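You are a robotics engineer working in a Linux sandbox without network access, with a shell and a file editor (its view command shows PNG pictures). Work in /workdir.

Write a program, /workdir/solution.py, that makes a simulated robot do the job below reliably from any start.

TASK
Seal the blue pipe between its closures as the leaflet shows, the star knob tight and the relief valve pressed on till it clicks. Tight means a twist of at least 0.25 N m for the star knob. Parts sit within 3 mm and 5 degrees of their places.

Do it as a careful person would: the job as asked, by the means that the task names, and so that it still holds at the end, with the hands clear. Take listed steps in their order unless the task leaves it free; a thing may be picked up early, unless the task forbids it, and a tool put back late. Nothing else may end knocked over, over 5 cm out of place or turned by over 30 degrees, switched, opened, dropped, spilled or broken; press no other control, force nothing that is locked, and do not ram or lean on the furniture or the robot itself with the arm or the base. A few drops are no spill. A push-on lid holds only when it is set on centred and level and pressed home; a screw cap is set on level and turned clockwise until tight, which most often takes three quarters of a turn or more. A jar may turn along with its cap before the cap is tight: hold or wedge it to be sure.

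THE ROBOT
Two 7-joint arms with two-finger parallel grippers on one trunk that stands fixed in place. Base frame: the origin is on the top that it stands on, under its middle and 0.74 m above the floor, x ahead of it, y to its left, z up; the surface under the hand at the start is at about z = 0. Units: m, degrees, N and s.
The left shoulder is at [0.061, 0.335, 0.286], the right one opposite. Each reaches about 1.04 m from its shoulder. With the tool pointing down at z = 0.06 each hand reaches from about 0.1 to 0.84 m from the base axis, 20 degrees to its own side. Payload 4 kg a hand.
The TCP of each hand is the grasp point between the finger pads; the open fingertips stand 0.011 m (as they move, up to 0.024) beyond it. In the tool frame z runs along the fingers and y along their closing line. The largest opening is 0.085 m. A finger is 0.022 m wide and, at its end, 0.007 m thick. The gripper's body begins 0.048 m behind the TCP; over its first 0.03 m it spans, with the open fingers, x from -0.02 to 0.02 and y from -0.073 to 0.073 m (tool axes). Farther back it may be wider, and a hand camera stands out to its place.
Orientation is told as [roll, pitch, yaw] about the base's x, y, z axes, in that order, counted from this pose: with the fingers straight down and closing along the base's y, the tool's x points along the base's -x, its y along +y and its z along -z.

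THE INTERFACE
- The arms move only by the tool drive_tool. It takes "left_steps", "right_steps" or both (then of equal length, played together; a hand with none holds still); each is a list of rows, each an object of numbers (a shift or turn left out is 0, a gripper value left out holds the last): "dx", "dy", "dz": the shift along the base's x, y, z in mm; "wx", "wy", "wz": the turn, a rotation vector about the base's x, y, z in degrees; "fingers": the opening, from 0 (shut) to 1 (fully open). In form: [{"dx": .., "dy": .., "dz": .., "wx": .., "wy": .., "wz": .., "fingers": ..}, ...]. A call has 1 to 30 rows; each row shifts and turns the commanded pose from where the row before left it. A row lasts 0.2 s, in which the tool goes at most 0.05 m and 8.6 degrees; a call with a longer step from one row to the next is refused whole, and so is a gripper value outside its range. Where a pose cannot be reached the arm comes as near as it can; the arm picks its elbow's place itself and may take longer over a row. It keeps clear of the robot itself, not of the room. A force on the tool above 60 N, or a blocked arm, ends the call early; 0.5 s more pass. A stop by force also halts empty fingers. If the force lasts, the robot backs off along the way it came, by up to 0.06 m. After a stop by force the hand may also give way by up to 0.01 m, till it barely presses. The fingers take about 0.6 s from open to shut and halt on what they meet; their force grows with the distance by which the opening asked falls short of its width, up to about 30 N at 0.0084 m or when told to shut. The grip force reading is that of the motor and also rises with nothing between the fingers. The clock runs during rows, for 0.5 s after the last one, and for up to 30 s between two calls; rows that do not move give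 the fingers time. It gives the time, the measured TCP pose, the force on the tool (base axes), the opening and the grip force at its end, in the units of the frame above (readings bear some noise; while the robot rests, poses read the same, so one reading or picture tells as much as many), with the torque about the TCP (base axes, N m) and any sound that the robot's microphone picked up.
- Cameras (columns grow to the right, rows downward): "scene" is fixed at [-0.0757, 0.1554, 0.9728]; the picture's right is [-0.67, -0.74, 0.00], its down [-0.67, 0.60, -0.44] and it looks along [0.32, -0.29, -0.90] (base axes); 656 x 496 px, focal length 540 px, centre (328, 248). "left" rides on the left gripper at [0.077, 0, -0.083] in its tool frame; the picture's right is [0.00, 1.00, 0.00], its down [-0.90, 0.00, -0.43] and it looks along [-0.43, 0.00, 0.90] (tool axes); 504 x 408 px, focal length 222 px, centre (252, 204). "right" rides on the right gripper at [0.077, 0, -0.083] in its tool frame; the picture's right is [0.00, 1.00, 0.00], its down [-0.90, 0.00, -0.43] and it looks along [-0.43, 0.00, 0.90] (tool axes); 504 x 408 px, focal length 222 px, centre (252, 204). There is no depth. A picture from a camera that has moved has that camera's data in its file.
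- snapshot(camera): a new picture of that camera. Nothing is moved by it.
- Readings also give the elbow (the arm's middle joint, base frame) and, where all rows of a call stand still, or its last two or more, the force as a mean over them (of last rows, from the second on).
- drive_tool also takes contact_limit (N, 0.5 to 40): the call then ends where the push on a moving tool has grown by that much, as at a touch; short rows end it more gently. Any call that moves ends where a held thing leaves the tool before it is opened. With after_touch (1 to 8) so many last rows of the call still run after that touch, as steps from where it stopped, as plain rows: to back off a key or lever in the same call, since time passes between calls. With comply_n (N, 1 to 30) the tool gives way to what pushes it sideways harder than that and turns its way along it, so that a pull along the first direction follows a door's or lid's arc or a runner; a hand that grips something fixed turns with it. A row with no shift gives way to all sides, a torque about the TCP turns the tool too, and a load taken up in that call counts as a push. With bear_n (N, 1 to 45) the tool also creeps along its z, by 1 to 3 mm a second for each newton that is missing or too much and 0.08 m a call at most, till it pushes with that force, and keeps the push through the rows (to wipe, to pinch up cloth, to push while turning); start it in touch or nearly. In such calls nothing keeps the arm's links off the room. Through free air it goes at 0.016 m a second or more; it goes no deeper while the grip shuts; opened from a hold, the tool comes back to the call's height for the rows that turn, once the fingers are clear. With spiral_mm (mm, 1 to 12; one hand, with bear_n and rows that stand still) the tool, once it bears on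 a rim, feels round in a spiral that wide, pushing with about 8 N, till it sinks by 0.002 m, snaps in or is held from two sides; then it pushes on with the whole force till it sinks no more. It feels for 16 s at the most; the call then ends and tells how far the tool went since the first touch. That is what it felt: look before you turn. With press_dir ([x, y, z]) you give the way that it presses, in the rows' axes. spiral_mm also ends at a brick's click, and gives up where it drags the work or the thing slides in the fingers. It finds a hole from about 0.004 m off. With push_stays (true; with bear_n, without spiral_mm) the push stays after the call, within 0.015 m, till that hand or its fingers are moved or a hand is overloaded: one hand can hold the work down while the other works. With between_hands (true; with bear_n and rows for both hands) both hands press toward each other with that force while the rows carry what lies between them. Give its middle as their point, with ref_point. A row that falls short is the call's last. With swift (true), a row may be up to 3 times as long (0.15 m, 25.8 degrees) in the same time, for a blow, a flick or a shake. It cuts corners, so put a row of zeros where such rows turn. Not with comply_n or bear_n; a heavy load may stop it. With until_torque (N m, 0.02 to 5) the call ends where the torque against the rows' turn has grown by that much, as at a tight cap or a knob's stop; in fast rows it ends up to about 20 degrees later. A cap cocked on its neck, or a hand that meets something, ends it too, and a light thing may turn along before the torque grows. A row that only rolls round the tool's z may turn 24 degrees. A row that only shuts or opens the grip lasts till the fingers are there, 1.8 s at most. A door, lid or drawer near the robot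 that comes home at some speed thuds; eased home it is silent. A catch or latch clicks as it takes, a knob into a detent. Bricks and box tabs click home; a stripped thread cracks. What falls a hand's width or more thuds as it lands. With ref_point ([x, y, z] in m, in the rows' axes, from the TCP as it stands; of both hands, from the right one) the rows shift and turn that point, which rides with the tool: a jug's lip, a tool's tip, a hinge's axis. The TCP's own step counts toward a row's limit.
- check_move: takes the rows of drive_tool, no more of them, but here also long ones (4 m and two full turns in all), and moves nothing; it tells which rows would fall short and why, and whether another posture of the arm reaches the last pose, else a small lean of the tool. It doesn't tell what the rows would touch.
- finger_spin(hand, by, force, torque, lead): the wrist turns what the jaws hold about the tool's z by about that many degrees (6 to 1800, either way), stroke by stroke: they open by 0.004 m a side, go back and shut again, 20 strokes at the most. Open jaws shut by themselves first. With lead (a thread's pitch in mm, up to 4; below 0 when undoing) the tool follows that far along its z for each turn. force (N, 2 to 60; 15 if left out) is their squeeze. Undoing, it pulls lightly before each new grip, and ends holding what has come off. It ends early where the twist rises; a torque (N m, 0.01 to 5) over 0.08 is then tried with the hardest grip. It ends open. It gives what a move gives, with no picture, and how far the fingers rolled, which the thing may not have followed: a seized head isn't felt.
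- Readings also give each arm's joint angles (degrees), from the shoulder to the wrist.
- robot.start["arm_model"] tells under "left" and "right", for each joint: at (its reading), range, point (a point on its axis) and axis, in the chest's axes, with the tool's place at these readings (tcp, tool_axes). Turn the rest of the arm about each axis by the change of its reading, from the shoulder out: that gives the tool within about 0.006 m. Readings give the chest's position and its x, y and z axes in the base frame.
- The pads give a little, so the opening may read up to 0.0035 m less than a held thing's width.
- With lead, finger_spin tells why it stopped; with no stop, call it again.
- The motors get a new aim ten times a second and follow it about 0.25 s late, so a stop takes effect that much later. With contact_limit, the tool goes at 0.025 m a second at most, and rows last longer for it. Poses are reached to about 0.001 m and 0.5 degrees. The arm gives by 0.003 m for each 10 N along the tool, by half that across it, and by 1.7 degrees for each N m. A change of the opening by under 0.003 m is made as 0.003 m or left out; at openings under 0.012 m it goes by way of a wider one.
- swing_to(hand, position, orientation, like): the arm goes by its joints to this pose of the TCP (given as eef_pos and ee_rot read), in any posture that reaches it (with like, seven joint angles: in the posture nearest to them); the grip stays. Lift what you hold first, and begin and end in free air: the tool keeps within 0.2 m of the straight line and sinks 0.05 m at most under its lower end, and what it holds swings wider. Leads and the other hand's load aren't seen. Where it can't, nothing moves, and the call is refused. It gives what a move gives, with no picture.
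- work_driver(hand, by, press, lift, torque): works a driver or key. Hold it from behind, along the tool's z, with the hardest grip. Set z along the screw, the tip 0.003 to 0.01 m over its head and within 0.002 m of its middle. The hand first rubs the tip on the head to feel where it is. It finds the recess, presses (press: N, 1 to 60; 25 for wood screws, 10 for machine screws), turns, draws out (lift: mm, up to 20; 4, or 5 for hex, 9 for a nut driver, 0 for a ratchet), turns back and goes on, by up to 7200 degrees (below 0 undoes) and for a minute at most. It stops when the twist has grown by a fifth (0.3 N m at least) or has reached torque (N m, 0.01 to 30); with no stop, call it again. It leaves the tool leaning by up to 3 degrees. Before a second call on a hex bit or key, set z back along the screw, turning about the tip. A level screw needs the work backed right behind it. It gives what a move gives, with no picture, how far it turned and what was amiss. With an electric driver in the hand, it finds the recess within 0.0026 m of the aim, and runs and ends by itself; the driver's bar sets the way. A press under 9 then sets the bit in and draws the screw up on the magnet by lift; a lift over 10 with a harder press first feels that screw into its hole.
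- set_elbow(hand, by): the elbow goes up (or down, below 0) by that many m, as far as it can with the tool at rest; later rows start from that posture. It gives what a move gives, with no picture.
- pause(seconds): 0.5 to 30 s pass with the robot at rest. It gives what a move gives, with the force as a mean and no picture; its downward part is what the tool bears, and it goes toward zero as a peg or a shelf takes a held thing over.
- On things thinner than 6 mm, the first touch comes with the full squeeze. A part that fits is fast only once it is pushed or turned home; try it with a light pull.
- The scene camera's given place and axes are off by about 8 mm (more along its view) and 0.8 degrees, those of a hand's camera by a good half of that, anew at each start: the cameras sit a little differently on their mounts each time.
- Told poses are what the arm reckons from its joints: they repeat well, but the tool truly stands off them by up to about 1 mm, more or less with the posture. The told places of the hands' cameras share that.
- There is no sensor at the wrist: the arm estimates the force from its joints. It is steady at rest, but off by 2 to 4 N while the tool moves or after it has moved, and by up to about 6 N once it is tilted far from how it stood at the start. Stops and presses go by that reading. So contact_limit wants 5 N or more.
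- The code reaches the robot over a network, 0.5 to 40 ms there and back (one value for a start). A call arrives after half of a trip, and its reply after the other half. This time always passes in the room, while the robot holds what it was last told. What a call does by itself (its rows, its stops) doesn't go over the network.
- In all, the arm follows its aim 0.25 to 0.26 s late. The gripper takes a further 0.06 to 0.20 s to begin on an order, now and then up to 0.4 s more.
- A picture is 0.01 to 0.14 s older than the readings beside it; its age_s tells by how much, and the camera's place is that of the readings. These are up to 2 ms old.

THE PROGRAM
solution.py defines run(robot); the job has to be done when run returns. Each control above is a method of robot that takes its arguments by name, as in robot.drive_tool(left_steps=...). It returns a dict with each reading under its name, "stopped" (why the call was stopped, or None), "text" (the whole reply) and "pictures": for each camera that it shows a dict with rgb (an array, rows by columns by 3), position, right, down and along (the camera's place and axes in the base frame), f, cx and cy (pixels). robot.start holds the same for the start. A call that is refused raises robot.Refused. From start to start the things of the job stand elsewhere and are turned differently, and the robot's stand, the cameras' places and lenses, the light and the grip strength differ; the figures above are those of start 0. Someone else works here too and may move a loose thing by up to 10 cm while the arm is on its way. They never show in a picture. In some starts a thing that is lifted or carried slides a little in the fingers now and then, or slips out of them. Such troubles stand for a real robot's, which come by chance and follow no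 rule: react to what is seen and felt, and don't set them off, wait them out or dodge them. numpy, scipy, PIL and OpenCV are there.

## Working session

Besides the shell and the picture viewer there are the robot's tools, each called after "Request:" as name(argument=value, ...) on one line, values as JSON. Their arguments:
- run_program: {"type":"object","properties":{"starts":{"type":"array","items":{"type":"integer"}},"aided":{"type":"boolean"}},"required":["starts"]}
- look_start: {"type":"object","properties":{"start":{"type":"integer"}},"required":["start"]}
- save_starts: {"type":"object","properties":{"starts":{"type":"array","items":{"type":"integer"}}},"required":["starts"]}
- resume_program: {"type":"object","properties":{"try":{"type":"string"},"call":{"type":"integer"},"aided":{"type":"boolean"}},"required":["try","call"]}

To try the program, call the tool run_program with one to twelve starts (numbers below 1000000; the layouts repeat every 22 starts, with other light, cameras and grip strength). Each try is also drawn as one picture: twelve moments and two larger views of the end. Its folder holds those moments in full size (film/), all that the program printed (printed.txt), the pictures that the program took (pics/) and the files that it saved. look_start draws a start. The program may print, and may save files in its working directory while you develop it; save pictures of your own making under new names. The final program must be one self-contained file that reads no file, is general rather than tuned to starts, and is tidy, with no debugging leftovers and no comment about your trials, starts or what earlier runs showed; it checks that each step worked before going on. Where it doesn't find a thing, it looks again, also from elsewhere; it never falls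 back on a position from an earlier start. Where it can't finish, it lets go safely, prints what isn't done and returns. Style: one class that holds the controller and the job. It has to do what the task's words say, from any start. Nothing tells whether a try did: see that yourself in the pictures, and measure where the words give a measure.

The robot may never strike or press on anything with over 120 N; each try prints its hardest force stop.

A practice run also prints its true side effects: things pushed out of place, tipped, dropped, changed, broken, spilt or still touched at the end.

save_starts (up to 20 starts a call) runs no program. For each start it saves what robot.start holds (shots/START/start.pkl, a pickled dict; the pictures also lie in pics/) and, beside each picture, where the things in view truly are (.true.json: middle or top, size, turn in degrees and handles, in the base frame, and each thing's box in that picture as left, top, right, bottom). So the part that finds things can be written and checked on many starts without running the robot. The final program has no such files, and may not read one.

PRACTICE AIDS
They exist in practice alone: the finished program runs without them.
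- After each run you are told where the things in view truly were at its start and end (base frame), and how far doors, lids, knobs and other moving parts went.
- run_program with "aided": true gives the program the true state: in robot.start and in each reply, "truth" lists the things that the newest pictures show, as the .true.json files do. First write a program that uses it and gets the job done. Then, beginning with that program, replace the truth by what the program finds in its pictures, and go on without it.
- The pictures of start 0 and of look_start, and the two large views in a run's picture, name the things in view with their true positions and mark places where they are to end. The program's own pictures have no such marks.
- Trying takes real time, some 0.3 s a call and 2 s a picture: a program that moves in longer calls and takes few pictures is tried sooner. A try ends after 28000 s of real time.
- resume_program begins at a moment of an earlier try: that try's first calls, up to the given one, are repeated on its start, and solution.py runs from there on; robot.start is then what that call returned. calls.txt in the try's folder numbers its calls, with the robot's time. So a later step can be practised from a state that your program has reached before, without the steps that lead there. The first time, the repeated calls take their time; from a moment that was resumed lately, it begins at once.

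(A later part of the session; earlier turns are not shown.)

View /workdir/pics/t.png

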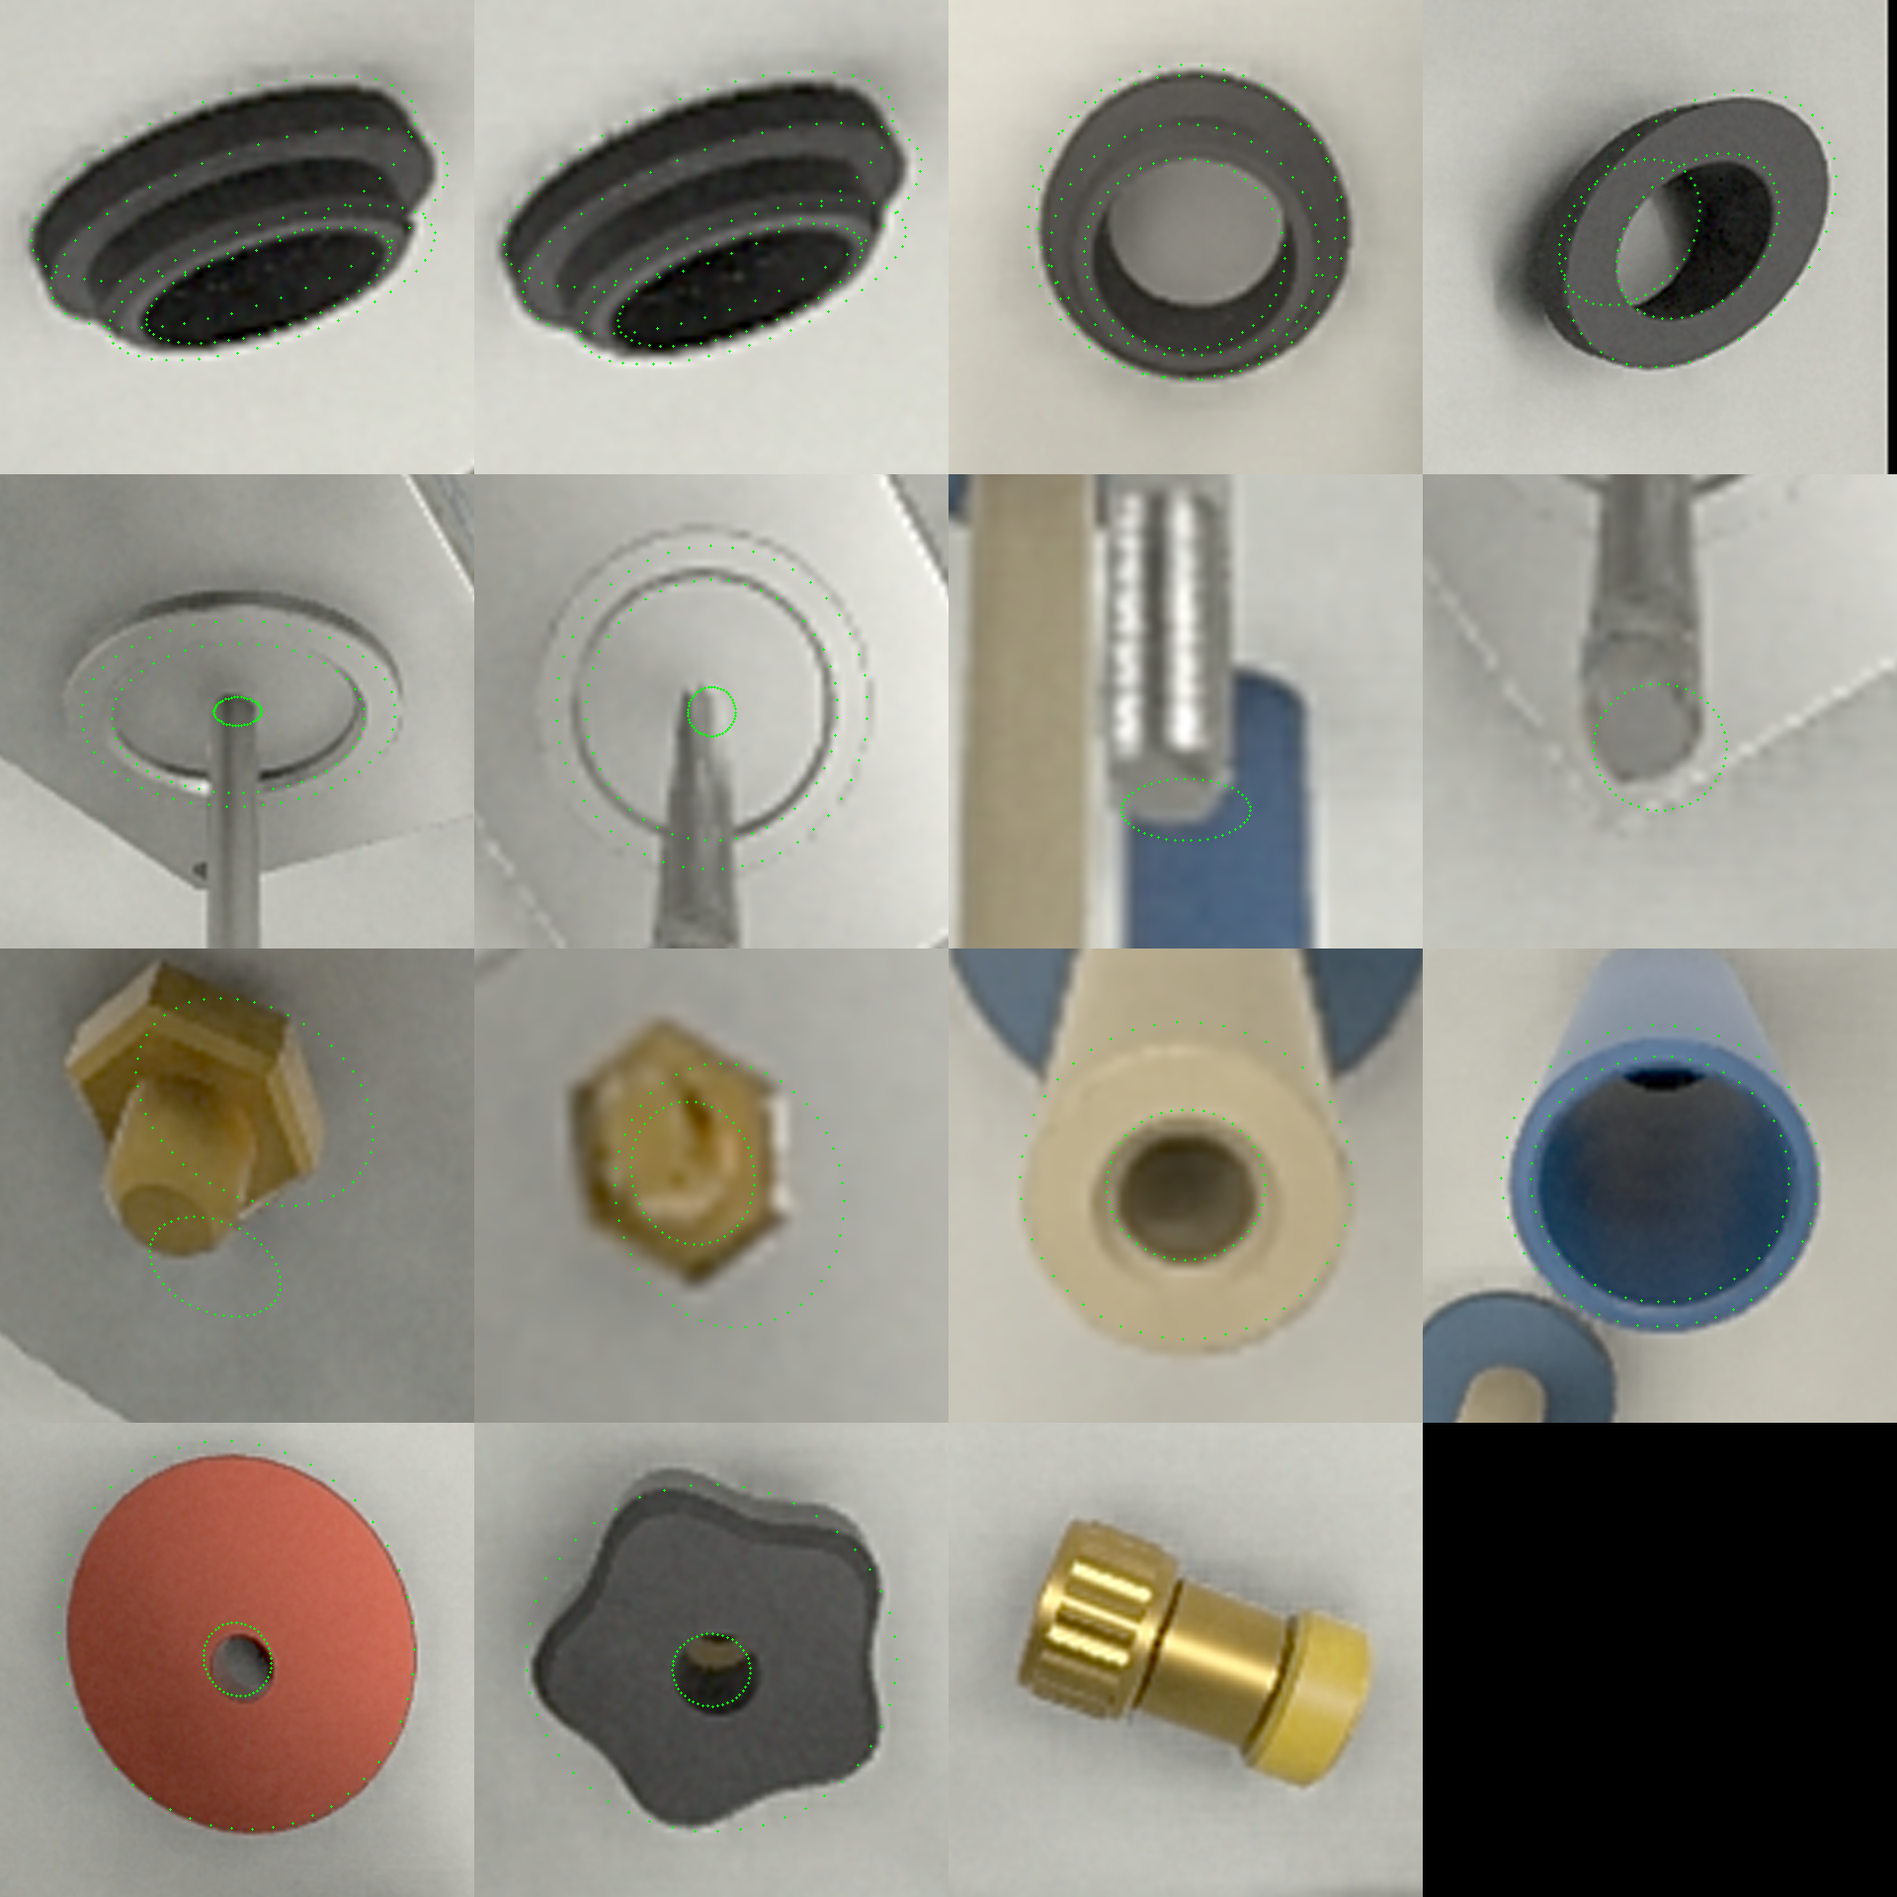

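```bash
cd /workdir/dev; cat > core1.py <<'E'
from types import SimpleNamespace as Bag

import cv2
import numpy as np
from scipy.spatial.transform import Rotation

HANDS = ("left", "right")
UP = np.array([0.0, 0.0, 1.0])
FINGERS_DOWN = np.diag([-1.0, 1.0, -1.0])
FULL_OPENING = 0.085
TRUNK = [((0, 0, 0), (0, 0, 0.02), 0.06), ((-0.09, 0, 0.09), (0.055, 0, 0.09), 0.036),
         ((0, 0, 0.1), (-0.165, 0, 0.71), 0.03), ((-0.13, -0.07, 0.82), (-0.13, 0.07, 0.82), 0.09)]


class Setback(Exception):
    pass


def unit(v):
    return v / np.maximum(np.linalg.norm(v, axis=-1, keepdims=True), 1e-12)


def pointing(yaw, tilt, roll=0.0):
    angles = np.stack(np.broadcast_arrays(roll, tilt, yaw), -1)
    return Rotation.from_euler("xyz", angles, degrees=True).as_matrix() @ FINGERS_DOWN


def from_segment(points, start, end):
    span = end - start
    share = np.clip(((points - start) * span).sum(-1) / (span * span).sum(-1), 0, 1)
    return np.linalg.norm(points - start - share[..., None] * span, axis=-1)


def fingertip(width):
    return 0.011 + 0.92 * (np.sqrt(0.0572 ** 2 - (width / 2 - 0.0047) ** 2) - 0.0429)


class Core:
    def __init__(self, robot):
        self.robot = robot
        self.state = robot.start
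        self.arms = {hand: self.read_arm(hand) for hand in HANDS}
        self.random = np.random.default_rng(0)
        self.things = {}
        self.walls = []
        self.load = dict.fromkeys(HANDS)

    # Readings and kinematics

    def position(self, hand):
        return np.array(self.state[hand + "_eef_pos"])

    def rotation(self, hand):
        roll, pitch, yaw = self.state[hand + "_ee_rot"]
        return pointing(yaw, pitch, roll)

    def joints(self, hand):
        return np.radians(self.state[hand + "_joint angles"])

    def width(self, hand):
        return self.state[hand + "_grip_width"]

    def read_arm(self, hand):
        model, chest = self.state["arm_model"][hand], np.array(self.state["chest position"])
        arm = Bag(at=np.radians(model["at"]), points=model["point"] + chest, axes=unit(np.array(model["axis"])),
                  tcp=model["tcp"] + chest, tool=Rotation.from_matrix(np.transpose(model["tool_axes"])).as_matrix())
        arm.low, arm.high = np.radians(model["range"]).T
        arm.cross = np.cross(np.eye(3), arm.axes[:, None])
        tcp, tool, points, axes = (x[0] for x in self.forward(arm, np.zeros((1, 7))))
        arm.shoulder = np.append(points[0, :2], points[1, 2])
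        arm.lengths = np.diff([*points[1::2, 2], tcp[2]])
        arm.signs, arm.upright = np.sign(axes.sum(1)), tool
        return arm

    @staticmethod
    def forward(arm, joints):
        turn, shift = np.tile(np.eye(3), (len(joints), 1, 1)), np.zeros((len(joints), 3))
        points, axes = [], []
        for i, angle in enumerate((joints - arm.at).T[:, :, None, None]):
            points.append(turn @ arm.points[i] + shift)
            axes.append(turn @ arm.axes[i])
            cross = arm.cross[i]
            turn = turn @ (np.eye(3) + np.sin(angle) * cross + (1 - np.cos(angle)) * (cross @ cross))
            shift = points[-1] - turn @ arm.points[i]
        return turn @ arm.tcp + shift, turn @ arm.tool, np.stack(points, 1), np.stack(axes, 1)

    def converge(self, arm, joints, position, rotation, rounds):
        for step in range(rounds + 1):
            tcp, tool, points, axes = self.forward(arm, joints)
            error = np.hstack([position - tcp, np.cross(tool, rotation, axis=-2).sum(-1) / 2])
            if step < rounds:
                rates = np.concatenate([np.cross(axes, tcp[:, None] - points), axes], 2)
                normal = rates.transpose(0, 2, 1) @ rates + 2e-5 * np.eye(6)
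                joints = joints + np.clip((rates @ np.linalg.solve(normal, error[..., None]))[..., 0], -0.3, 0.3)
        room = np.minimum(joints - arm.low, arm.high - joints).min(1)
        return joints, np.where(np.linalg.norm(error, axis=1) < 1e-3, room, -1.0)

    def postures(self, arm, position, rotation, swivels=(0, -25, 25)):
        def euler(matrix, flip):
            sign = np.where(flip, -1.0, 1.0)
            return [np.arctan2(sign * matrix[:, 1, 2], sign * matrix[:, 0, 2]),
                    sign * np.arccos(np.clip(matrix[:, 2, 2], -1, 1)),
                    np.arctan2(sign * matrix[:, 2, 1], -sign * matrix[:, 2, 0])]

        upper, fore, hand = arm.lengths
        index, swivel, flip = (x.ravel() for x in np.meshgrid(np.arange(len(position)), np.radians(swivels), [0, 1]))
        reach = position[index] - hand * rotation[index, :, 2] - arm.shoulder
        span, along = np.linalg.norm(reach, axis=1, keepdims=True), unit(reach)
        cosine = np.clip((upper ** 2 + span ** 2 - fore ** 2) / (2 * upper * span), -1, 1)
        above = unit(UP - along * along[:, 2:])
        outward = np.cos(swivel)[:, None] * above + np.sin(swivel)[:, None] * np.cross(along, above)
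        first = cosine * along + np.sqrt(1 - cosine ** 2) * outward
        second, hinge = unit(reach - upper * first), np.cross(outward, along)
        shoulder, elbow = (np.stack([np.cross(hinge, link), hinge, link], 2) for link in (first, second))
        wrist = elbow.transpose(0, 2, 1) @ rotation[index] @ arm.upright.T
        bend = np.arccos(np.clip((first * second).sum(1), -1, 1))
        joints = arm.signs * np.stack([*euler(shoulder, shoulder[:, 2, 0] > 0), bend, *euler(wrist, flip)], 1)
        near = (bend > 0.3) & (np.abs(joints[:, 4]) < 2.4) & np.all((joints > arm.low) & (joints < arm.high), 1)
        index = index[near]
        joints, room = self.converge(arm, joints[near], position[index], rotation[index], 3)
        return joints[room > 0.06], index[room > 0.06]

    def track(self, arm, joints, shift):
        position, rotation = self.forward(arm, joints)[:2]
        count = int(np.linalg.norm(shift, axis=-1).max(initial=0) / 0.025) + 1
        path, room = [joints], np.ones(len(joints))
        for step in range(1, count + 1):
            joints, left = self.converge(arm, joints, position + shift * step / count, rotation, 2)
            smooth = (np.abs(joints - path[-1]).max(1) < 0.35) & (joints[:, 3] > 0.3)
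            room = np.minimum(room, np.where(smooth, left, -1))
            path.append(joints)
        return np.stack(path, 1), room

    # Clearance

    @staticmethod
    def hand_balls(width):
        tip, half = fingertip(width), width / 2
        pads = [(x, half + 0.0035, tip - back, 0.0045) for x in (-0.007, 0.007) for back in (0.004, 0.016, 0.03)]
        side = [(0, half + 0.007, tip - 0.024, 0.008), (0, half + 0.012, tip - 0.046, 0.016),
                (0, half + 0.016, tip - 0.064, 0.018), (0, 0.046, -0.075, 0.02), (0, 0.014, -0.068, 0.02),
                (0.05, 0.024, -0.172, 0.026)]
        middle = [(0.082, 0, -0.096, 0.02), (0.055, 0, -0.112, 0.012), (0.022, 0, -0.105, 0.017),
                  (-0.022, 0, -0.105, 0.017), (0, 0, -0.122, 0.042), (0, 0, -0.16, 0.043), (0, 0, -0.2, 0.043),
                  (0, 0, -0.24, 0.043), (0, 0, -0.275, 0.048), (0, 0, -0.31, 0.054)]
        mirror = (1, -1, 1, 1)
        return np.vstack([pads, np.multiply(pads, mirror), side, np.multiply(side, mirror), middle])

    def balls(self, hand, joints, width, load=None):
        tcp, tool, points, _ = self.forward(self.arms[hand], joints)
        local = self.hand_balls(width) if load is None else np.vstack([self.hand_balls(width), load])
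        share = np.linspace(0, 1, 8)[:-1, None]
        shoulder, elbow, wrist = (points[:, i, None] for i in (1, 3, 5))
        centres = np.concatenate([elbow + share * (shoulder - elbow), wrist + (1 - share) * (elbow - wrist),
                                  tcp[:, None] + local[:, :3] @ tool.transpose(0, 2, 1)], 1)
        radii = np.concatenate([np.full(7, 0.055), [0.06], np.full(6, 0.046), local[:, 3]])
        return centres, radii, points

    @staticmethod
    def distance(solid, points):
        local = (points - solid.centre) @ solid.axes
        if solid.kind == "wedge":
            return (local @ solid.faces[:, :3].T - solid.faces[:, 3]).max(-1)
        if solid.kind == "drum":
            local = np.stack([np.hypot(local[..., 0], local[..., 1]), local[..., 2]], -1)
        beyond = np.abs(local) - solid.half
        return np.linalg.norm(np.maximum(beyond, 0), axis=-1) + np.minimum(beyond.max(-1), 0)

    def clearance(self, hand, joints, width, load=None, touching=(), without=(), other=True):
        centres, radii, points = self.balls(hand, joints, width, load)
        grips = np.zeros(len(radii), bool)
        grips[14:26] = grips[48:] = True
        grips[[26, 32]] = True
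        gaps = np.where(grips & ("table" in touching), 1.0, centres[..., 2] - radii)
        for name, solids in self.things.items():
            for solid in solids if name not in without else ():
                gap = self.distance(solid, centres) - radii
                gaps = np.minimum(gaps, np.where(grips & (name in touching), 1.0, gap))
        for normal, offset in self.walls:
            gaps = np.minimum(gaps, offset - centres @ normal - radii)
        body = [from_segment(centres, np.array(a), np.array(b)) - radii - r for a, b, r in TRUNK]
        for name, arm in self.arms.items():
            skip = 9 if name == hand else 0
            body.append(from_segment(centres[:, skip:], arm.shoulder * (1, 1, 0), arm.shoulder) - radii[skip:] - 0.052)
        body.append(from_segment(centres[:, 13:], points[:, 1, None], points[:, 3, None]) - radii[13:] - 0.048)
        if other:
            name = HANDS[hand == "left"]
            fixed, sizes, _ = self.balls(name, self.joints(name)[None], self.width(name))
            coarse = np.r_[0:14, 15, 21, 27, 33, 28, 34, 31, 37, 38, 42:48]
            gap = np.sqrt(np.maximum((centres ** 2).sum(-1)[..., None] + (fixed[0, coarse] ** 2).sum(-1)
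                                     - 2 * centres @ fixed[0, coarse].T, 0)) - sizes[coarse]
            body.append(gap.min(-1) - radii - 0.02)
        return gaps.min(1), np.min([gap.min(1) for gap in body], 0)

    # Travel in free air

    def route(self, hand, goal):
        arm, start = self.arms[hand], self.joints(hand)

        def margins(joints):
            return np.stack(self.clearance(hand, joints, self.width(hand), self.load[hand]), 1)

        ends = np.array([start, goal])
        wanted, at_ends = np.array([0.035, 0.025]), margins(ends)

        def free_share(a, b):
            share = np.linspace(0, 1, int(np.abs((b - a) * LEVERS).sum() / 0.02) + 2)
            joints = a + share[:, None] * (b - a)
            away = np.abs((joints[:, None] - ends) * LEVERS).sum(2)
            needed = np.minimum(wanted, (at_ends - 0.004 + 0.04 * away[..., None]).min(1))
            blocked = np.any(margins(joints) < needed, 1)
            return share[max(blocked.argmax() - 2, 0)] if blocked.any() else 1.0

        def grow(tree, target):
            parent = min(tree, key=lambda path: np.abs((path[-1] - target) * LEVERS).sum())
            share = free_share(parent[-1], target)
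            if share > 0:
                tree.append(parent + [parent[-1] + share * (target - parent[-1])])
            return share

        trees = [[start]], [[goal]]
        joined = free_share(start, goal) == 1
        path = [start, goal]
        for attempt in range(400):
            if joined:
                break
            middle = start + self.random.random() * (goal - start)
            spread = np.array([0.7, 0.4, 0.5, 0.5, 0.5, 0.5, 0.8]) * min(0.4 + attempt / 60, 1.6)
            target = np.clip(middle + spread * self.random.normal(size=7), arm.low + 0.1, arm.high - 0.1)
            target[3] = max(target[3], 0.5)
            one, two = trees[attempt % 2], trees[1 - attempt % 2]
            if grow(one, target) > 0 and grow(two, one[-1][-1]) == 1:
                joined, path = True, trees[0][-1] + trees[1][-1][-2::-1]
        if not joined:
            return None
        for _ in range(40 if len(path) > 2 else 0):
            i, j = sorted(self.random.choice(len(path) - 1, 2, replace=False))
            a, b = (path[k] + self.random.random() * (path[k + 1] - path[k]) for k in (i, j))
            if free_share(a, b) == 1:
                path = path[:i + 1] + [a, b] + path[j + 1:]
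        short = [0]
        while short[-1] < len(path) - 1:
            last = short[-1]
            short.append(next(k for k in range(len(path) - 1, last, -1)
                              if k == last + 1 or free_share(path[last], path[k]) == 1))
        return [path[k] for k in short]

    def call(self, control, **arguments):
        self.state = getattr(self.robot, control)(**arguments)
        return self.state["stopped"]

    def swing(self, hand, start, goal):
        arm = self.arms[hand]
        tcp, tool = self.forward(arm, np.linspace(start, goal, 9))[:2]
        sags = tcp[:, 2].min() < min(tcp[0, 2], tcp[-1, 2]) - 0.02
        if sags or from_segment(tcp, tcp[0], tcp[-1] + 1e-6).max() > 0.08 or np.abs(goal - start).max() > 1.6:
            self.swing(hand, start, (start + goal) / 2)
            self.swing(hand, (start + goal) / 2, goal)
            return
        angles = Rotation.from_matrix(tool[-1] @ FINGERS_DOWN).as_euler("xyz", degrees=True)
        stopped = self.call("swing_to", hand=hand, position=tcp[-1].tolist(), orientation=angles.tolist(),
                            like=np.degrees(goal).tolist())
        if stopped:
            raise Setback(stopped)

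    def travel(self, hand, goal):
        path = self.route(hand, goal)
        if path is None:
            raise Setback("no free way for the %s arm" % hand)
        for start, end in zip(path, path[1:]):
            self.swing(hand, start, end)

    def make_way(self, hand, centres, radii):
        def gap(joints):
            own, sizes, _ = self.balls(hand, joints, self.width(hand))
            return np.array([(np.linalg.norm(one[:, None] - centres, axis=2) - radii - sizes[:, None]).min()
                             for one in own[:, 2:]] if False else
                            [(np.linalg.norm(one[:, None] - centres, axis=2) - radii - sizes[:, None]).min()
                             for one in own])

        arm, now = self.arms[hand], self.joints(hand)
        if gap(now[None])[0] > 0.07:
            return
        grid = np.meshgrid(np.radians(np.arange(-150, 151, 15)), np.radians([-15, 0, 20]), np.radians([45, 70, 95]))
        turn, lean, bend = (x.ravel() for x in grid)
        joints = np.stack([turn, lean, 0 * turn, bend, 0 * turn, np.minimum(np.pi - lean - bend, 1.7),
                           np.full(len(turn), np.clip(now[6], -2.8, 2.8))], 1)
        room, body = self.clearance(hand, joints, self.width(hand))
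        joints = joints[(room > 0.04) & (body > 0.03)]
        cost = np.abs((joints - now) * LEVERS).sum(1) - 15 * np.minimum(gap(joints), 0.12)
        self.travel(hand, joints[cost.argmin()])

    # Straight moves

    def drive(self, hand, position, rotation=None, step=0.03, **options):
        shift = 1000 * (position - self.position(hand))
        turn = np.zeros(3) if rotation is None else Rotation.from_matrix(
            rotation @ self.rotation(hand).T).as_rotvec(degrees=True)
        count = min(30, int(max(np.linalg.norm(shift) / (1000 * step), np.linalg.norm(turn) / 6)) + 1)
        row = dict(zip(("dx", "dy", "dz", "wx", "wy", "wz"), (np.append(shift, turn) / count).tolist()))
        return self.call("drive_tool", **{hand + "_steps": [row] * count}, **options)

    def grip(self, hand, width):
        return self.call("drive_tool", **{hand + "_steps": [{"fingers": min(width / FULL_OPENING, 1.0)}]})


LEVERS = np.array([0.5, 0.55, 0.4, 0.45, 0.25, 0.3, 0.08])
E
cat > exp1.py <<'E'
import time
def frame(axis):
    a=unit(np.array(axis,float)); x=unit(np.cross([0.3,0.9,0.1],a)); return np.c_[x,np.cross(a,x),a]
def drum(foot,r,z0,z1,axis=UP): return Bag(kind='drum',centre=np.array(foot)+np.array(axis)*(z0+z1)/2,axes=frame(axis),half=np.array([r,(z1-z0)/2]))
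def zrot(d): return Rotation.from_euler('z',d,degrees=True).as_matrix()
SIZE={'low':(.02,.016),'core':(.0105,.114),'pipe':(.02,.12),'up':(.02,.016),'top':(.026,.02),'knob':(.019,.023),'valve':(.011,.04)}
class Exp(Core):
    def setup(s,T):
        s.foot={}
        for n,(x,y,yaw) in T.items():
            p=np.array([x,y,0.008 if n=='core' else 0])
            if n=='base':
                R=zrot(yaw); s.rod=p-0.025*R[:,0]; s.nip=p+0.05*R[:,0]
                s.things['base']=[Bag(kind='box',centre=p+[0,0,.01],axes=R,half=np.array([.08,.045,.01])),drum(s.nip,.01,0,.038)]
                s.things['rod']=[drum(s.rod,.004,0,.187)]
            elif n=='leaf':
                F=np.array([[1,0,0,.21],[-1,0,0,.21],[0,1,0,.0965],[0,-.81,.59,.81*.0965],[0,0,1,.265]])
                s.things[n]=[Bag(kind='wedge',centre=p,axes=zrot(yaw),faces=F)]
            else:
                s.foot[n]=p; s.things[n]=[drum(p,SIZE[n][0],0,SIZE[n][1])]
        s.things['peg']=[drum(s.foot['core']*[1,1,0],.03,0,.008)]
    def anchor(s,tilt,w,low,deep=0):
        ax=-0.008*np.clip(tilt/20,-1,1)*(deep==0); t=np.radians(tilt)
        a=np.array([ax,0,fingertip(w)-deep]); R=pointing(0,tilt)
        lowest=min((R@[x,0,fingertip(w)])[2] for x in(-.011,.011))
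        return a,low+(R@a)[2]-lowest
    def spots(s,hand,point,a,tilt,rise,w,touch,without=(),load=None):
        arm=s.arms[hand]; R=pointing(np.arange(0,360,15.),tilt); P=point-R@a
        q,i=s.postures(arm,P,R)
        if not len(q): return None
        path,room=s.track(arm,q,UP*rise)
        c,b=s.clearance(hand,path.reshape(-1,7),w,None,touch,without,other=False)
        c=c.reshape(len(q),-1).min(1);b=b.reshape(len(q),-1).min(1)
        sc=np.minimum(c,.025)*40+np.minimum(b,.04)*25+np.minimum(room,.3)*3
        sc[(c<.003)|(b<.01)|(room<.05)]=-9
        return Bag(path=path,P=P[i],R=R[i],sc=sc,c=c,b=b,room=room)
    def plan(s,n,goal,top,tilts,w,low,deep=0,hands=HANDS):
        best=None
        for hand in hands:
            for tilt in tilts:
                a,h=s.anchor(tilt,w,low,deep)
                A=s.spots(hand,s.foot[n]+UP*h,a,tilt,.07,w+.018,('table',n,'peg'))
                B=s.spots(hand,goal+UP*h,a,tilt,top+.03-goal[2],w+.012,('base','rod','stack'),(n,))
                if A is None or B is None: continue
                tot=np.minimum(A.sc[:,None],B.sc[None])*2+A.sc[:,None]+B.sc[None]-.02*abs(tilt)-.1*np.abs(A.path[:,None,-1]-B.path[None,:,-1]).sum(2)-.1*np.abs(A.path[:,-1]-s.joints(hand)).sum(1)[:,None]
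                i,j=np.unravel_index(tot.argmax(),tot.shape)
                if best is None or tot[i,j]>best.tot: best=Bag(tot=tot[i,j],hand=hand,tilt=tilt,a=a,h=h,A=A,B=B,i=i,j=j,w=w,n=n)
        b=best; print('plan',n,b.hand,b.tilt,'tot',b.tot,'pick',b.A.c[b.i],b.A.b[b.i],np.degrees(b.A.path[b.i,0]),'place',b.B.c[b.j],b.B.b[b.j],np.degrees(b.B.path[b.j,0]))
        return b
    def show(s,tag,hand,*names):
        st=s.state; snd=[l for l in st['text'].split('\n') if not any(l.startswith(k) for k in('left_','right_','chest','time_s','left joints','right joints'))]
        print(tag,'t',st['time_s'],st[hand+'_eef_pos'],st[hand+'_ee_rot'],'F',st[hand+'_contact_force'],'T',st[hand+'_wrist_torque'],'w',st[hand+'_grip_width'],st[hand+'_grip_force'],snd)
    def truth(s,hand,*names):
        r=s.robot.snapshot(camera=hand)
        print('   truth',[(t['name'],t['centre'],t['yaw'],t['tilt'],t['foot_top_z']) for t in r['truth'] if t['name'] in names])
    def settle(s,hand,P,R,n=3):
        for k in range(n):
            e=np.linalg.norm(P-s.position(hand)); w=np.degrees(Rotation.from_matrix(R@s.rotation(hand).T).magnitude())
            if e<.0004 and w<.2: break
            s.drive(hand,P,R)
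        print('   settled',k,(s.position(hand)-P)*1000,Rotation.from_matrix(s.rotation(hand)@R.T).as_rotvec(degrees=True))
    def pick(s,b):
        hand=b.hand; c,r,_=s.balls(hand,np.vstack([b.A.path[b.i,[0,-1]],b.B.path[b.j,[0,-1]]]),b.w)
        s.make_way(HANDS[hand=='left'],c.reshape(-1,3),np.tile(r,4))
        s.grip(hand,b.w+.018); s.travel(hand,b.A.path[b.i,-1]); s.show('hover',hand)
        P,R=b.A.P[b.i],b.A.R[b.i]
        s.drive(hand,P+UP*.01,R); s.settle(hand,P,R); s.grip(hand,0); s.show('grip',hand)
        b.off=s.rotation(hand).T@(s.foot[b.n]-s.position(hand)); b.off[1]=0; b.axis=s.rotation(hand)[2].copy(); 
        b.off[1]=-b.axis[1]*(b.h)
        s.drive(hand,P+UP*.07,R); s.show('lift',hand)
        r,H=SIZE[b.n]; s.load[hand]=np.array([[*(b.off+b.axis*z),r] for z in np.arange(min(H/2,r),H,.02)]); del s.things[b.n]
        s.travel(hand,b.B.path[b.j,-1]); s.show('over',hand)
        R=b.B.R[b.j]; b.R=Rotation.from_rotvec(np.cross(R@b.axis,UP)).as_matrix()@R
    def at(s,b,p): return np.array(p)-b.R@b.off
    def drop(s,b,back):
        s.grip(b.hand,b.w+.012); s.load[b.hand]=None; s.drive(b.hand,s.position(b.hand)+UP*back,b.R); s.show('back',b.hand)
T6=dict(base=(.193,.079,-68),low=(.04,.133,0),core=(.246,.294,0),pipe=(.233,.401,0),up=(.145,-.093,0),top=(.13,-.168,0),knob=(.242,-.108,0),valve=(.335,-.104,68),leaf=(.471,.124,-89))
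E
cat > job1.py <<'E'
def run(robot):
    np.set_printoptions(precision=3,suppress=True,linewidth=200)
    s=Exp(robot); s.setup(T6); s.rod=np.array([.1836,.1018,0])
    def stack(n,name,z,tilts,w,low,deep=0,press=12):
        b=s.plan(n,s.rod+UP*z,.187,tilts,w,low,deep); s.pick(b); h=b.hand
        s.settle(h,s.at(b,s.rod+UP*.192),b.R); s.truth(h,name)
        s.drive(h,s.at(b,s.rod+UP*.175),b.R,contact_limit=8); s.show('in',h)
        if z<.16: s.drive(h,s.at(b,s.rod+UP*(z+.02)),b.R,contact_limit=8); s.show('down',h); s.settle(h,s.at(b,s.rod+UP*(z+.018)),b.R)
        s.drive(h,s.at(b,s.rod+UP*(z-.01)),b.R,step=.002,contact_limit=press); s.show('seat',h); print('   foot z',s.position(h)+s.rotation(h)@b.off)
        s.truth(h,name,'bottom closure')
        return b
    for n,name,z,tilts,w,low,deep in [('low','pipe seal',.017,[-30],.032,.0075,0),('core','filler core',.017,[-30,-20,0],.021,.098,.008),('pipe','test pipe',.023,[0,-15,15],.04,.1,.008),
          ('up','pipe seal',.133,[0,-15,15,-30],.04,.0105,0),('top','top closure',.145,[0,-15,15,-30],.052,.005,0)]:
        b=stack(n,name,z,tilts,w,low,deep); s.drop(b,max(.21-z-low,.05)); s.truth(b.hand,name,'bottom closure')
        s.things.setdefault('stack',[]).append(drum(s.rod,SIZE[n][0],z,z+SIZE[n][1]))
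E
cat core1.py exp1.py job1.py > ../solution.py
```

```text
(no output)
```

Request:
run_program(starts=[6], aided=true)

```text
start 6: the program ran to its end; ended at 174 s after 134 calls; force stops 0; side effects: none; picture: runs/007_start6/film.png
truly, at the start (base frame, m): bottom closure middle [0.193, 0.079, 0.094], turned -68.0 degrees; pipe seal middle [0.04, 0.133, 0.008], turned 25.0 degrees; filler core middle [0.246, 0.294, 0.065], turned -119.0 degrees; test pipe middle [0.233, 0.401, 0.06], turned 28.0 degrees; pipe seal middle [0.145, -0.093, 0.008], turned -112.0 degrees; top closure middle [0.13, -0.168, 0.01], turned -104.0 degrees; star knob middle [0.242, -0.108, 0.012], turned -99.0 degrees; relief valve middle [0.335, -0.104, 0.011], turned 68.0 degrees; leaflet middle [0.471, 0.124, 0.133], turned -89.0 degrees; reagent bottle middle [0.59, -0.34, 0.078], turned -105.0 degrees; core peg middle [0.246, 0.294, 0.016], turned -119.0 degrees
truly, at the end (base frame, m): bottom closure middle [0.195, 0.083, 0.094], turned -64.0 degrees; test pipe middle [0.186, 0.103, 0.088], turned 31.0 degrees; top closure middle [0.185, 0.103, 0.162], turned -88.0 degrees; star knob middle [0.242, -0.108, 0.012], turned -99.0 degrees; relief valve middle [0.335, -0.104, 0.011], turned 68.0 degrees; core peg middle [0.246, 0.294, 0.016], turned -119.0 degrees; leaflet middle [0.471, 0.124, 0.133], turned -89.0 degrees
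 [-0.4, -29.9, -179.8] F [0.2, 0.4, -1.2] T [0.02, -0.04, 0.05] w 0.0524 0.0 []
   truth [('bottom closure', [0.193, 0.079, 0.094], -68.0, 0, [0.0, 0.187]), ('pipe seal', [0.185, 0.099, 0.028], 5.0, 0, [0.02, 0.036]), ('pipe seal', [0.185, 0.1, 0.148], -164.0, 180, [0.14, 0.156])]
plan top left 0 tot 11.004579982029702 pick 0.024992693203090777 0.059661325385830126 [ 81.844  46.092  -0.021  94.422   0.025  39.49  143.137] place 0.025314784791480055 0.10432434688944453 [ 61.391   5.426   0.111 130.182  -0.009  44.397 148.74 ]
hover t 154.2 [0.1297, -0.1687, 0.0956] [-0.1, -0.1, -45.2] F [3.2, 0.5, -0.7] T [0.01, 0.52, 0.08] w 0.0704 0.1 []
   settled 2 [0.4   0.8   0.229] [-0.211 -0.213  0.4  ]
grip t 159.2 [0.1305, -0.1675, 0.026] [0.0, -0.4, -44.6] F [1.4, -2.1, 1.6] T [0.36, 0.41, 0.12] w 0.0513 33.8 []
lift t 160.3 [0.1297, -0.1682, 0.0955] [0.1, 0.2, -45.1] F [3.2, -2.5, -2.2] T [0.41, 0.49, -0.01] w 0.0513 33.9 []
over t 162.9 [0.1836, 0.1024, 0.2418] [-0.2, -0.1, -30.1] F [0.7, -1.5, -0.6] T [0.36, 0.02, 0.0] w 0.0513 33.8 []
   settled 2 [-0.904  0.702  0.   ] [-0.446  0.027 -0.003]
   truth [('top closure', [0.182, 0.103, 0.202], -89.0, 1, [0.192, 0.212])]
in t 166.4 [0.1833, 0.1018, 0.2087] [0.0, -0.4, -30.0] F [-0.9, -1.4, -1.5] T [0.09, -0.09, 0.09] w 0.0513 33.7 ["stopped in row 1 (left hand): the force on the tool changed by as much as was asked; the commanded pose now lies on the row's line, as far along as the tool got"]
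down t 167.5 [0.1844, 0.1006, 0.2069] [-0.2, -0.8, -29.9] F [1.0, -3.4, 0.2] T [0.55, 0.24, 0.0] w 0.0513 33.8 ["stopped in row 1 (left hand): the force on the tool changed by as much as was asked; the commanded pose now lies on the row's line, as far along as the tool got"]
   settled 2 [ 0.596 -0.698  0.5  ] [-0.201 -0.346 -0.3  ]
seat t 171.9 [0.1853, 0.1027, 0.1779] [0.4, -0.7, -30.2] F [2.5, -1.9, 1.1] T [0.35, 0.1, 0.04] w 0.0513 33.4 ["stopped in row 9 (left hand): the force on the tool changed by as much as was asked; the commanded pose now lies on the row's line, as far along as the tool got"]
   foot z [0.186 0.103 0.152]
   truth [('bottom closure', [0.195, 0.083, 0.094], -64.0, 0, [0.0, 0.187]), ('top closure', [0.185, 0.103, 0.162], -88.0, 0, [0.152, 0.172])]
back t 174.1 [0.185, 0.103, 0.2381] [-0.1, -0.3, -30.2] F [1.9, -2.1, -0.5] T [0.36, 0.34, -0.07] w 0.0645 0.0 []
   truth [('bottom closure', [0.195, 0.083, 0.094], -64.0, 0, [0.0, 0.187]), ('top closure', [0.185, 0.103, 0.162], -88.0, 0, [0.152, 0.172])]
```

```bash
cd /workdir; cut -c1-330 $(ls -d runs/* | tail -1)/printed.txt
```

```text
plan low right -30 tot 9.409271049209277 pick 0.0281310174561775 0.048612406793174634 [ 61.618  58.689 -29.723  82.142   1.904  62.368 -53.678] place 0.016844617799928383 0.10544189577247082 [ 42.832  56.515 -30.499  83.605   2.644  64.33  -51.967]
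hover t 14.1 [0.0446, 0.135, 0.1023] [0.2, -30.0, -150.2] F [0.2, -0.5, -0.2] T [0.12, -0.01, 0.04] w 0.0504 0.0 []
   settled 2 [-0.211 -0.516 -0.222] [0.225 0.13  0.05 ]
grip t 18.8 [0.0452, 0.136, 0.0347] [-0.3, -30.1, -149.8] F [1.6, -0.6, 4.2] T [-0.02, 0.01, -0.08] w 0.018 33.7 []
lift t 19.9 [0.043, 0.1347, 0.1013] [0.1, -29.9, -150.1] F [-1.4, -0.2, -0.2] T [-0.12, -0.14, 0.14] w 0.018 32.9 []
over t 25.1 [0.1879, 0.1035, 0.2495] [0.0, -29.9, -164.7] F [-0.1, -1.0, -0.3] T [0.24, 0.04, 0.03] w 0.018 33.5 []
   settled 2 [ 0.471 -0.041 -0.2  ] [ 0.251  0.068 -0.301]
   truth [('pipe seal', [0.185, 0.103, 0.2], 8.0, 0, [0.192, 0.208]), ('pipe seal', [0.145, -0.093, 0.008], -112.0, 180, [0.0, 0.016])]
in t 29.1 [0.1894, 0.1037, 0.2101] [-0.4, -30.2, -164.6] F [0.6, -0.4, 1.3] T [0.11, 0.09, 0.13] w 0.0308 33.7 []
down t 34.9 [0.1895, 0.1032, 0.0893] [-0.7, -30.2, -164.5] F [1.2, 1.0, 1.9] T [-0.14, 0.14, 0.02] w 0.0312 34.1 ["stopped in row 5 (right hand): the force on the tool changed by as much as was asked; the commanded pose now lies on the row's line, as far along as the tool got"]
   settled 2 [-0.029 -0.241  0.4  ] [ 0.026 -0.096  0.25 ]
seat t 38.7 [0.1911, 0.1045, 0.0698] [-0.6, -30.4, -164.4] F [-0.3, 0.5, 1.2] T [0.09, -0.18, 0.09] w 0.0312 33.8 ["stopped in row 5 (right hand): the force on the tool changed by as much as was asked; the commanded pose now lies on the row's line, as far along as the tool got"]
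   foot z [0.185 0.103 0.035]
   truth [('bottom closure', [0.193, 0.079, 0.094], -68.0, 0, [0.0, 0.187]), ('pipe seal', [0.186, 0.104, 0.044], 8.0, 5, [0.034, 0.053]), ('pipe seal', [0.145, -0.093, 0.008], -112.0, 180, [0.0, 0.016])]
back t 41.7 [0.1903, 0.1043, 0.2559] [-0.2, -29.9, -164.8] F [0.0, -0.3, -0.2] T [0.03, -0.21, -0.01] w 0.044 0.0 []
   truth [('bottom closure', [0.193, 0.079, 0.094], -68.0, 0, [0.0, 0.187]), ('pipe seal', [0.186, 0.102, 0.03], 6.0, 7, [0.019, 0.042]), ('pipe seal', [0.145, -0.093, 0.008], -112.0, 180, [0.0, 0.016])]
plan core right -30 tot 9.34308245443637 pick 0.02464196496917019 0.11964097439530105 [ 47.111  58.585 -29.313  57.7    -5.773  65.691 -90.743] place 0.014160081051973843 0.11044537038988567 [ 36.079  45.927 -35.262  87.443  -2.734  65.897 -63.809]
hover t 50.7 [0.2524, 0.2899, 0.2012] [0.4, -30.0, 149.9] F [-0.7, -1.4, 0.9] T [0.16, -0.28, -0.18] w 0.0392 0.1 []
   settled 2 [-0.278  0.371 -0.885] [-0.25  0.26  0.1 ]
grip t 54.9 [0.2529, 0.2904, 0.1321] [0.4, -30.1, 149.9] F [0.2, 0.2, -1.0] T [0.22, -0.03, 0.02] w 0.0209 34.3 []
lift t 56.1 [0.2523, 0.2904, 0.2022] [0.1, -30.0, 149.9] F [1.5, 0.2, -0.4] T [-0.05, 0.19, -0.02] w 0.0209 33.8 []
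over t 59.6 [0.1918, 0.1017, 0.3417] [-0.1, -29.9, -179.9] F [1.4, 2.8, -0.7] T [-0.36, 0.21, 0.22] w 0.0209 34.0 []
   settled 2 [0.824 0.117 0.699] [0.087 0.1   0.05 ]
   truth [('filler core', [0.185, 0.102, 0.25], -89.0, 0, [0.193, 0.307])]
in t 63.0 [0.1913, 0.1013, 0.2989] [0.6, -30.1, 179.7] F [1.4, -1.5, 0.5] T [-0.13, -0.12, 0.03] w 0.0209 34.2 []
down t 69.1 [0.1922, 0.1, 0.161] [0.5, -30.3, 179.9] F [1.2, -5.9, 3.5] T [0.01, 0.01, 0.13] w 0.0209 33.6 []
   settled 2 [ 0.224 -0.383 -1.301] [-0.173 -0.1    0.4  ]
seat t 74.2 [0.1923, 0.1001, 0.1439] [0.3, -30.2, -179.9] F [0.5, -2.0, 0.4] T [0.04, -0.04, 0.06] w 0.0209 34.3 ["stopped in row 12 (right hand): the force on the tool changed by as much as was asked; the commanded pose now lies on the row's line, as far along as the tool got"]
   foot z [0.184 0.1   0.02 ]
   truth [('bottom closure', [0.193, 0.079, 0.094], -68.0, 0, [0.0, 0.187]), ('filler core', [0.185, 0.1, 0.077], -89.0, 0, [0.02, 0.134])]
back t 76.5 [0.1923, 0.1008, 0.2398] [0.3, -30.1, -179.9] F [-0.6, -1.2, -0.8] T [0.07, -0.04, -0.19] w 0.0328 0.0 []
   truth [('bottom closure', [0.193, 0.079, 0.094], -68.0, 0, [0.0, 0.187]), ('filler core', [0.185, 0.1, 0.077], -90.0, 0, [0.02, 0.134])]
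plan pipe right 15 tot 9.254396673535181 pick 0.021608030775958124 0.055488830205253005 [ 78.611  60.186  -0.024  42.963   5.356  62.695 -20.491] place 0.013861144035899924 0.11367201415690611 [ 76.925  21.564  -0.057 115.636   9.085  28.721 -24.412]
hover t 86.2 [0.2315, 0.3976, 0.1941] [0.0, 15.0, -119.9] F [0.2, -0.3, 0.7] T [0.22, -0.1, 0.06] w 0.0581 0.0 []
   settled 2 [-0.357 -0.709 -0.428] [-0.366 -0.235  0.097]
grip t 90.9 [0.2308, 0.3971, 0.1245] [0.3, 14.9, -120.2] F [-0.6, 1.4, 0.1] T [-0.12, -0.06, 0.02] w 0.0392 33.4 []
lift t 92.1 [0.2311, 0.3973, 0.1941] [-0.2, 14.9, -119.8] F [-1.0, -0.1, 0.2] T [0.07, -0.19, -0.02] w 0.0392 33.3 []
over t 95.4 [0.1814, 0.0986, 0.3414] [-0.2, 14.8, -120.2] F [-0.4, 1.8, -0.4] T [-0.11, 0.17, 0.01] w 0.0392 34.0 []
   settled 2 [-0.     0.442  0.301] [-0.26   0.15  -0.177]
   truth [('test pipe', [0.183, 0.102, 0.252], 28.0, 0, [0.192, 0.313])]
in t 98.8 [0.1813, 0.0979, 0.2994] [0.0, 15.1, -119.7] F [0.6, 0.6, 2.4] T [-0.13, 0.25, 0.12] w 0.0392 33.9 []
down t 104.7 [0.1813, 0.098, 0.1677] [0.6, 14.8, -120.0] F [0.7, 0.6, 0.6] T [0.21, 0.02, 0.0] w 0.0392 33.7 []
   settled 2 [-0.5    0.342  0.601] [-0.231 -0.202  0.346]
seat t 109.2 [0.1814, 0.0984, 0.1575] [0.9, 14.8, -119.4] F [0.2, 1.3, 0.7] T [-0.11, -0.12, -0.12] w 0.0392 33.8 ["stopped in row 9 (right hand): the force on the tool changed by as much as was asked; the commanded pose now lies on the row's line, as far along as the tool got"]
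   foot z [0.185 0.101 0.033]
   truth [('bottom closure', [0.193, 0.079, 0.094], -68.0, 0, [0.0, 0.187]), ('test pipe', [0.184, 0.101, 0.093], 28.0, 1, [0.033, 0.154])]
back t 111.3 [0.1812, 0.0977, 0.2453] [0.2, 14.8, -120.0] F [-0.4, 1.2, 0.2] T [0.12, -0.08, 0.04] w 0.0524 0.1 []
   truth [('bottom closure', [0.193, 0.079, 0.094], -68.0, 0, [0.0, 0.187]), ('test pipe', [0.184, 0.099, 0.088], 28.0, 0, [0.028, 0.148])]
plan up right -30 tot 10.054719151528218 pick 0.025122736167011054 0.034192470043243335 [ 60.371  42.589   0.053 115.701  -9.808  51.225  -7.164] place 0.02143070683958214 0.11392470534460364 [ 56.664  37.959   0.022  87.226 -25.759  74.072 -45.222]
hover t 116.2 [0.1477, -0.0899, 0.1052] [0.1, -30.2, -135.0] F [1.0, 1.3, 0.7] T [-0.14, 0.12, 0.11] w 0.0583 0.0 []
   settled 2 [-0.564 -0.264  0.741] [0.325 0.043 0.05 ]
grip t 121.0 [0.1485, -0.0888, 0.0372] [-0.4, -30.0, -134.9] F [0.1, -0.1, 7.3] T [0.05, -0.15, 0.12] w 0.0231 32.1 []
lift t 122.1 [0.1476, -0.0909, 0.1047] [0.2, -29.8, -135.1] F [0.3, 0.6, -0.3] T [-0.07, -0.07, 0.15] w 0.0231 32.3 []
over t 126.8 [0.1884, 0.1019, 0.2525] [0.2, -29.9, 179.8] F [1.3, 0.2, -0.5] T [0.03, 0.12, 0.07] w 0.0231 32.1 []
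   settled 2 [-0.244  0.152  0.004] [ 0.087  0.    -0.05 ]
   truth [('pipe seal', [0.185, 0.099, 0.028], 5.0, 0, [0.02, 0.036]), ('pipe seal', [0.183, 0.102, 0.2], -159.0, 178, [0.191, 0.209])]
in t 130.1 [0.1892, 0.1009, 0.2116] [-0.4, -30.1, -179.4] F [0.8, 0.0, 1.8] T [0.01, 0.0, -0.04] w 0.0381 33.8 []
down t 131.5 [0.1894, 0.1012, 0.1897] [-0.4, -30.2, -179.9] F [0.2, -0.2, 2.4] T [0.06, -0.11, 0.15] w 0.0387 33.8 []
   settled 2 [ 0.356 -0.748 -0.296] [-0.001  0.2   -0.1  ]
seat t 136.2 [0.1891, 0.1023, 0.1768] [-0.3, -30.1, -179.8] F [0.7, -0.2, 1.5] T [-0.01, 0.05, 0.18] w 0.0387 33.2 ["stopped in row 10 (right hand): the force on the tool changed by as much as was asked; the commanded pose now lies on the row's line, as far along as the tool got"]
   foot z [0.184 0.102 0.14 ]
   truth [('bottom closure', [0.193, 0.079, 0.094], -68.0, 0, [0.0, 0.187]), ('pipe seal', [0.185, 0.099, 0.028], 5.0, 1, [0.02, 0.036]), ('pipe seal', [0.185, 0.102, 0.148], -164.0, 179, [0.14, 0.157])]
back t 138.3 [0.1895, 0.1021, 0.2442] [-0.4, -29.9, -179.8] F [0.2, 0.4, -1.2] T [0.02, -0.04, 0.05] w 0.0524 0.0 []
   truth [('bottom closure', [0.193, 0.079, 0.094], -68.0, 0, [0.0, 0.187]), ('pipe seal', [0.185, 0.099, 0.028], 5.0, 0, [0.02, 0.036]), ('pipe seal', [0.185, 0.1, 0.148], -164.0, 180, [0.14, 0.156])]
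plan top left 0 tot 11.004579982029702 pick 0.024992693203090777 0.059661325385830126 [ 81.844  46.092  -0.021  94.422   0.025  39.49  143.137] place 0.025314784791480055 0.10432434688944453 [ 61.391   5.426   0.111 130.182  -0.009  44.397 148.74 ]
hover t 154.2 [0.1297, -0.1687, 0.0956] [-0.1, -0.1, -45.2] F [3.2, 0.5, -0.7] T [0.01, 0.52, 0.08] w 0.0704 0.1 []
   settled 2 [0.4   0.8   0.229] [-0.211 -0.213  0.4  ]
grip t 159.2 [0.1305, -0.1675, 0.026] [0.0, -0.4, -44.6] F [1.4, -2.1, 1.6] T [0.36, 0.41, 0.12] w 0.0513 33.8 []
lift t 160.3 [0.1297, -0.1682, 0.0955] [0.1, 0.2, -45.1] F [3.2, -2.5, -2.2] T [0.41, 0.49, -0.01] w 0.0513 33.9 []
over t 162.9 [0.1836, 0.1024, 0.2418] [-0.2, -0.1, -30.1] F [0.7, -1.5, -0.6] T [0.36, 0.02, 0.0] w 0.0513 33.8 []
   settled 2 [-0.904  0.702  0.   ] [-0.446  0.027 -0.003]
   truth [('top closure', [0.182, 0.103, 0.202], -89.0, 1, [0.192, 0.212])]
in t 166.4 [0.1833, 0.1018, 0.2087] [0.0, -0.4, -30.0] F [-0.9, -1.4, -1.5] T [0.09, -0.09, 0.09] w 0.0513 33.7 ["stopped in row 1 (left hand): the force on the tool changed by as much as was asked; the commanded pose now lies on the row's line, as far along as the tool got"]
down t 167.5 [0.1844, 0.1006, 0.2069] [-0.2, -0.8, -29.9] F [1.0, -3.4, 0.2] T [0.55, 0.24, 0.0] w 0.0513 33.8 ["stopped in row 1 (left hand): the force on the tool changed by as much as was asked; the commanded pose now lies on the row's line, as far along as the tool got"]
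   settled 2 [ 0.596 -0.698  0.5  ] [-0.201 -0.346 -0.3  ]
seat t 171.9 [0.1853, 0.1027, 0.1779] [0.4, -0.7, -30.2] F [2.5, -1.9, 1.1] T [0.35, 0.1, 0.04] w 0.0513 33.4 ["stopped in row 9 (left hand): the force on the tool changed by as much as was asked; the commanded pose now lies on the row's line, as far along as the tool got"]
   foot z [0.186 0.103 0.152]
   truth [('bottom closure', [0.195, 0.083, 0.094], -64.0, 0, [0.0, 0.187]), ('top closure', [0.185, 0.103, 0.162], -88.0, 0, [0.152, 0.172])]
back t 174.1 [0.185, 0.103, 0.2381] [-0.1, -0.3, -30.2] F [1.9, -2.1, -0.5] T [0.36, 0.34, -0.07] w 0.0645 0.0 []
   truth [('bottom closure', [0.195, 0.083, 0.094], -64.0, 0, [0.0, 0.187]), ('top closure', [0.185, 0.103, 0.162], -88.0, 0, [0.152, 0.172])]
```

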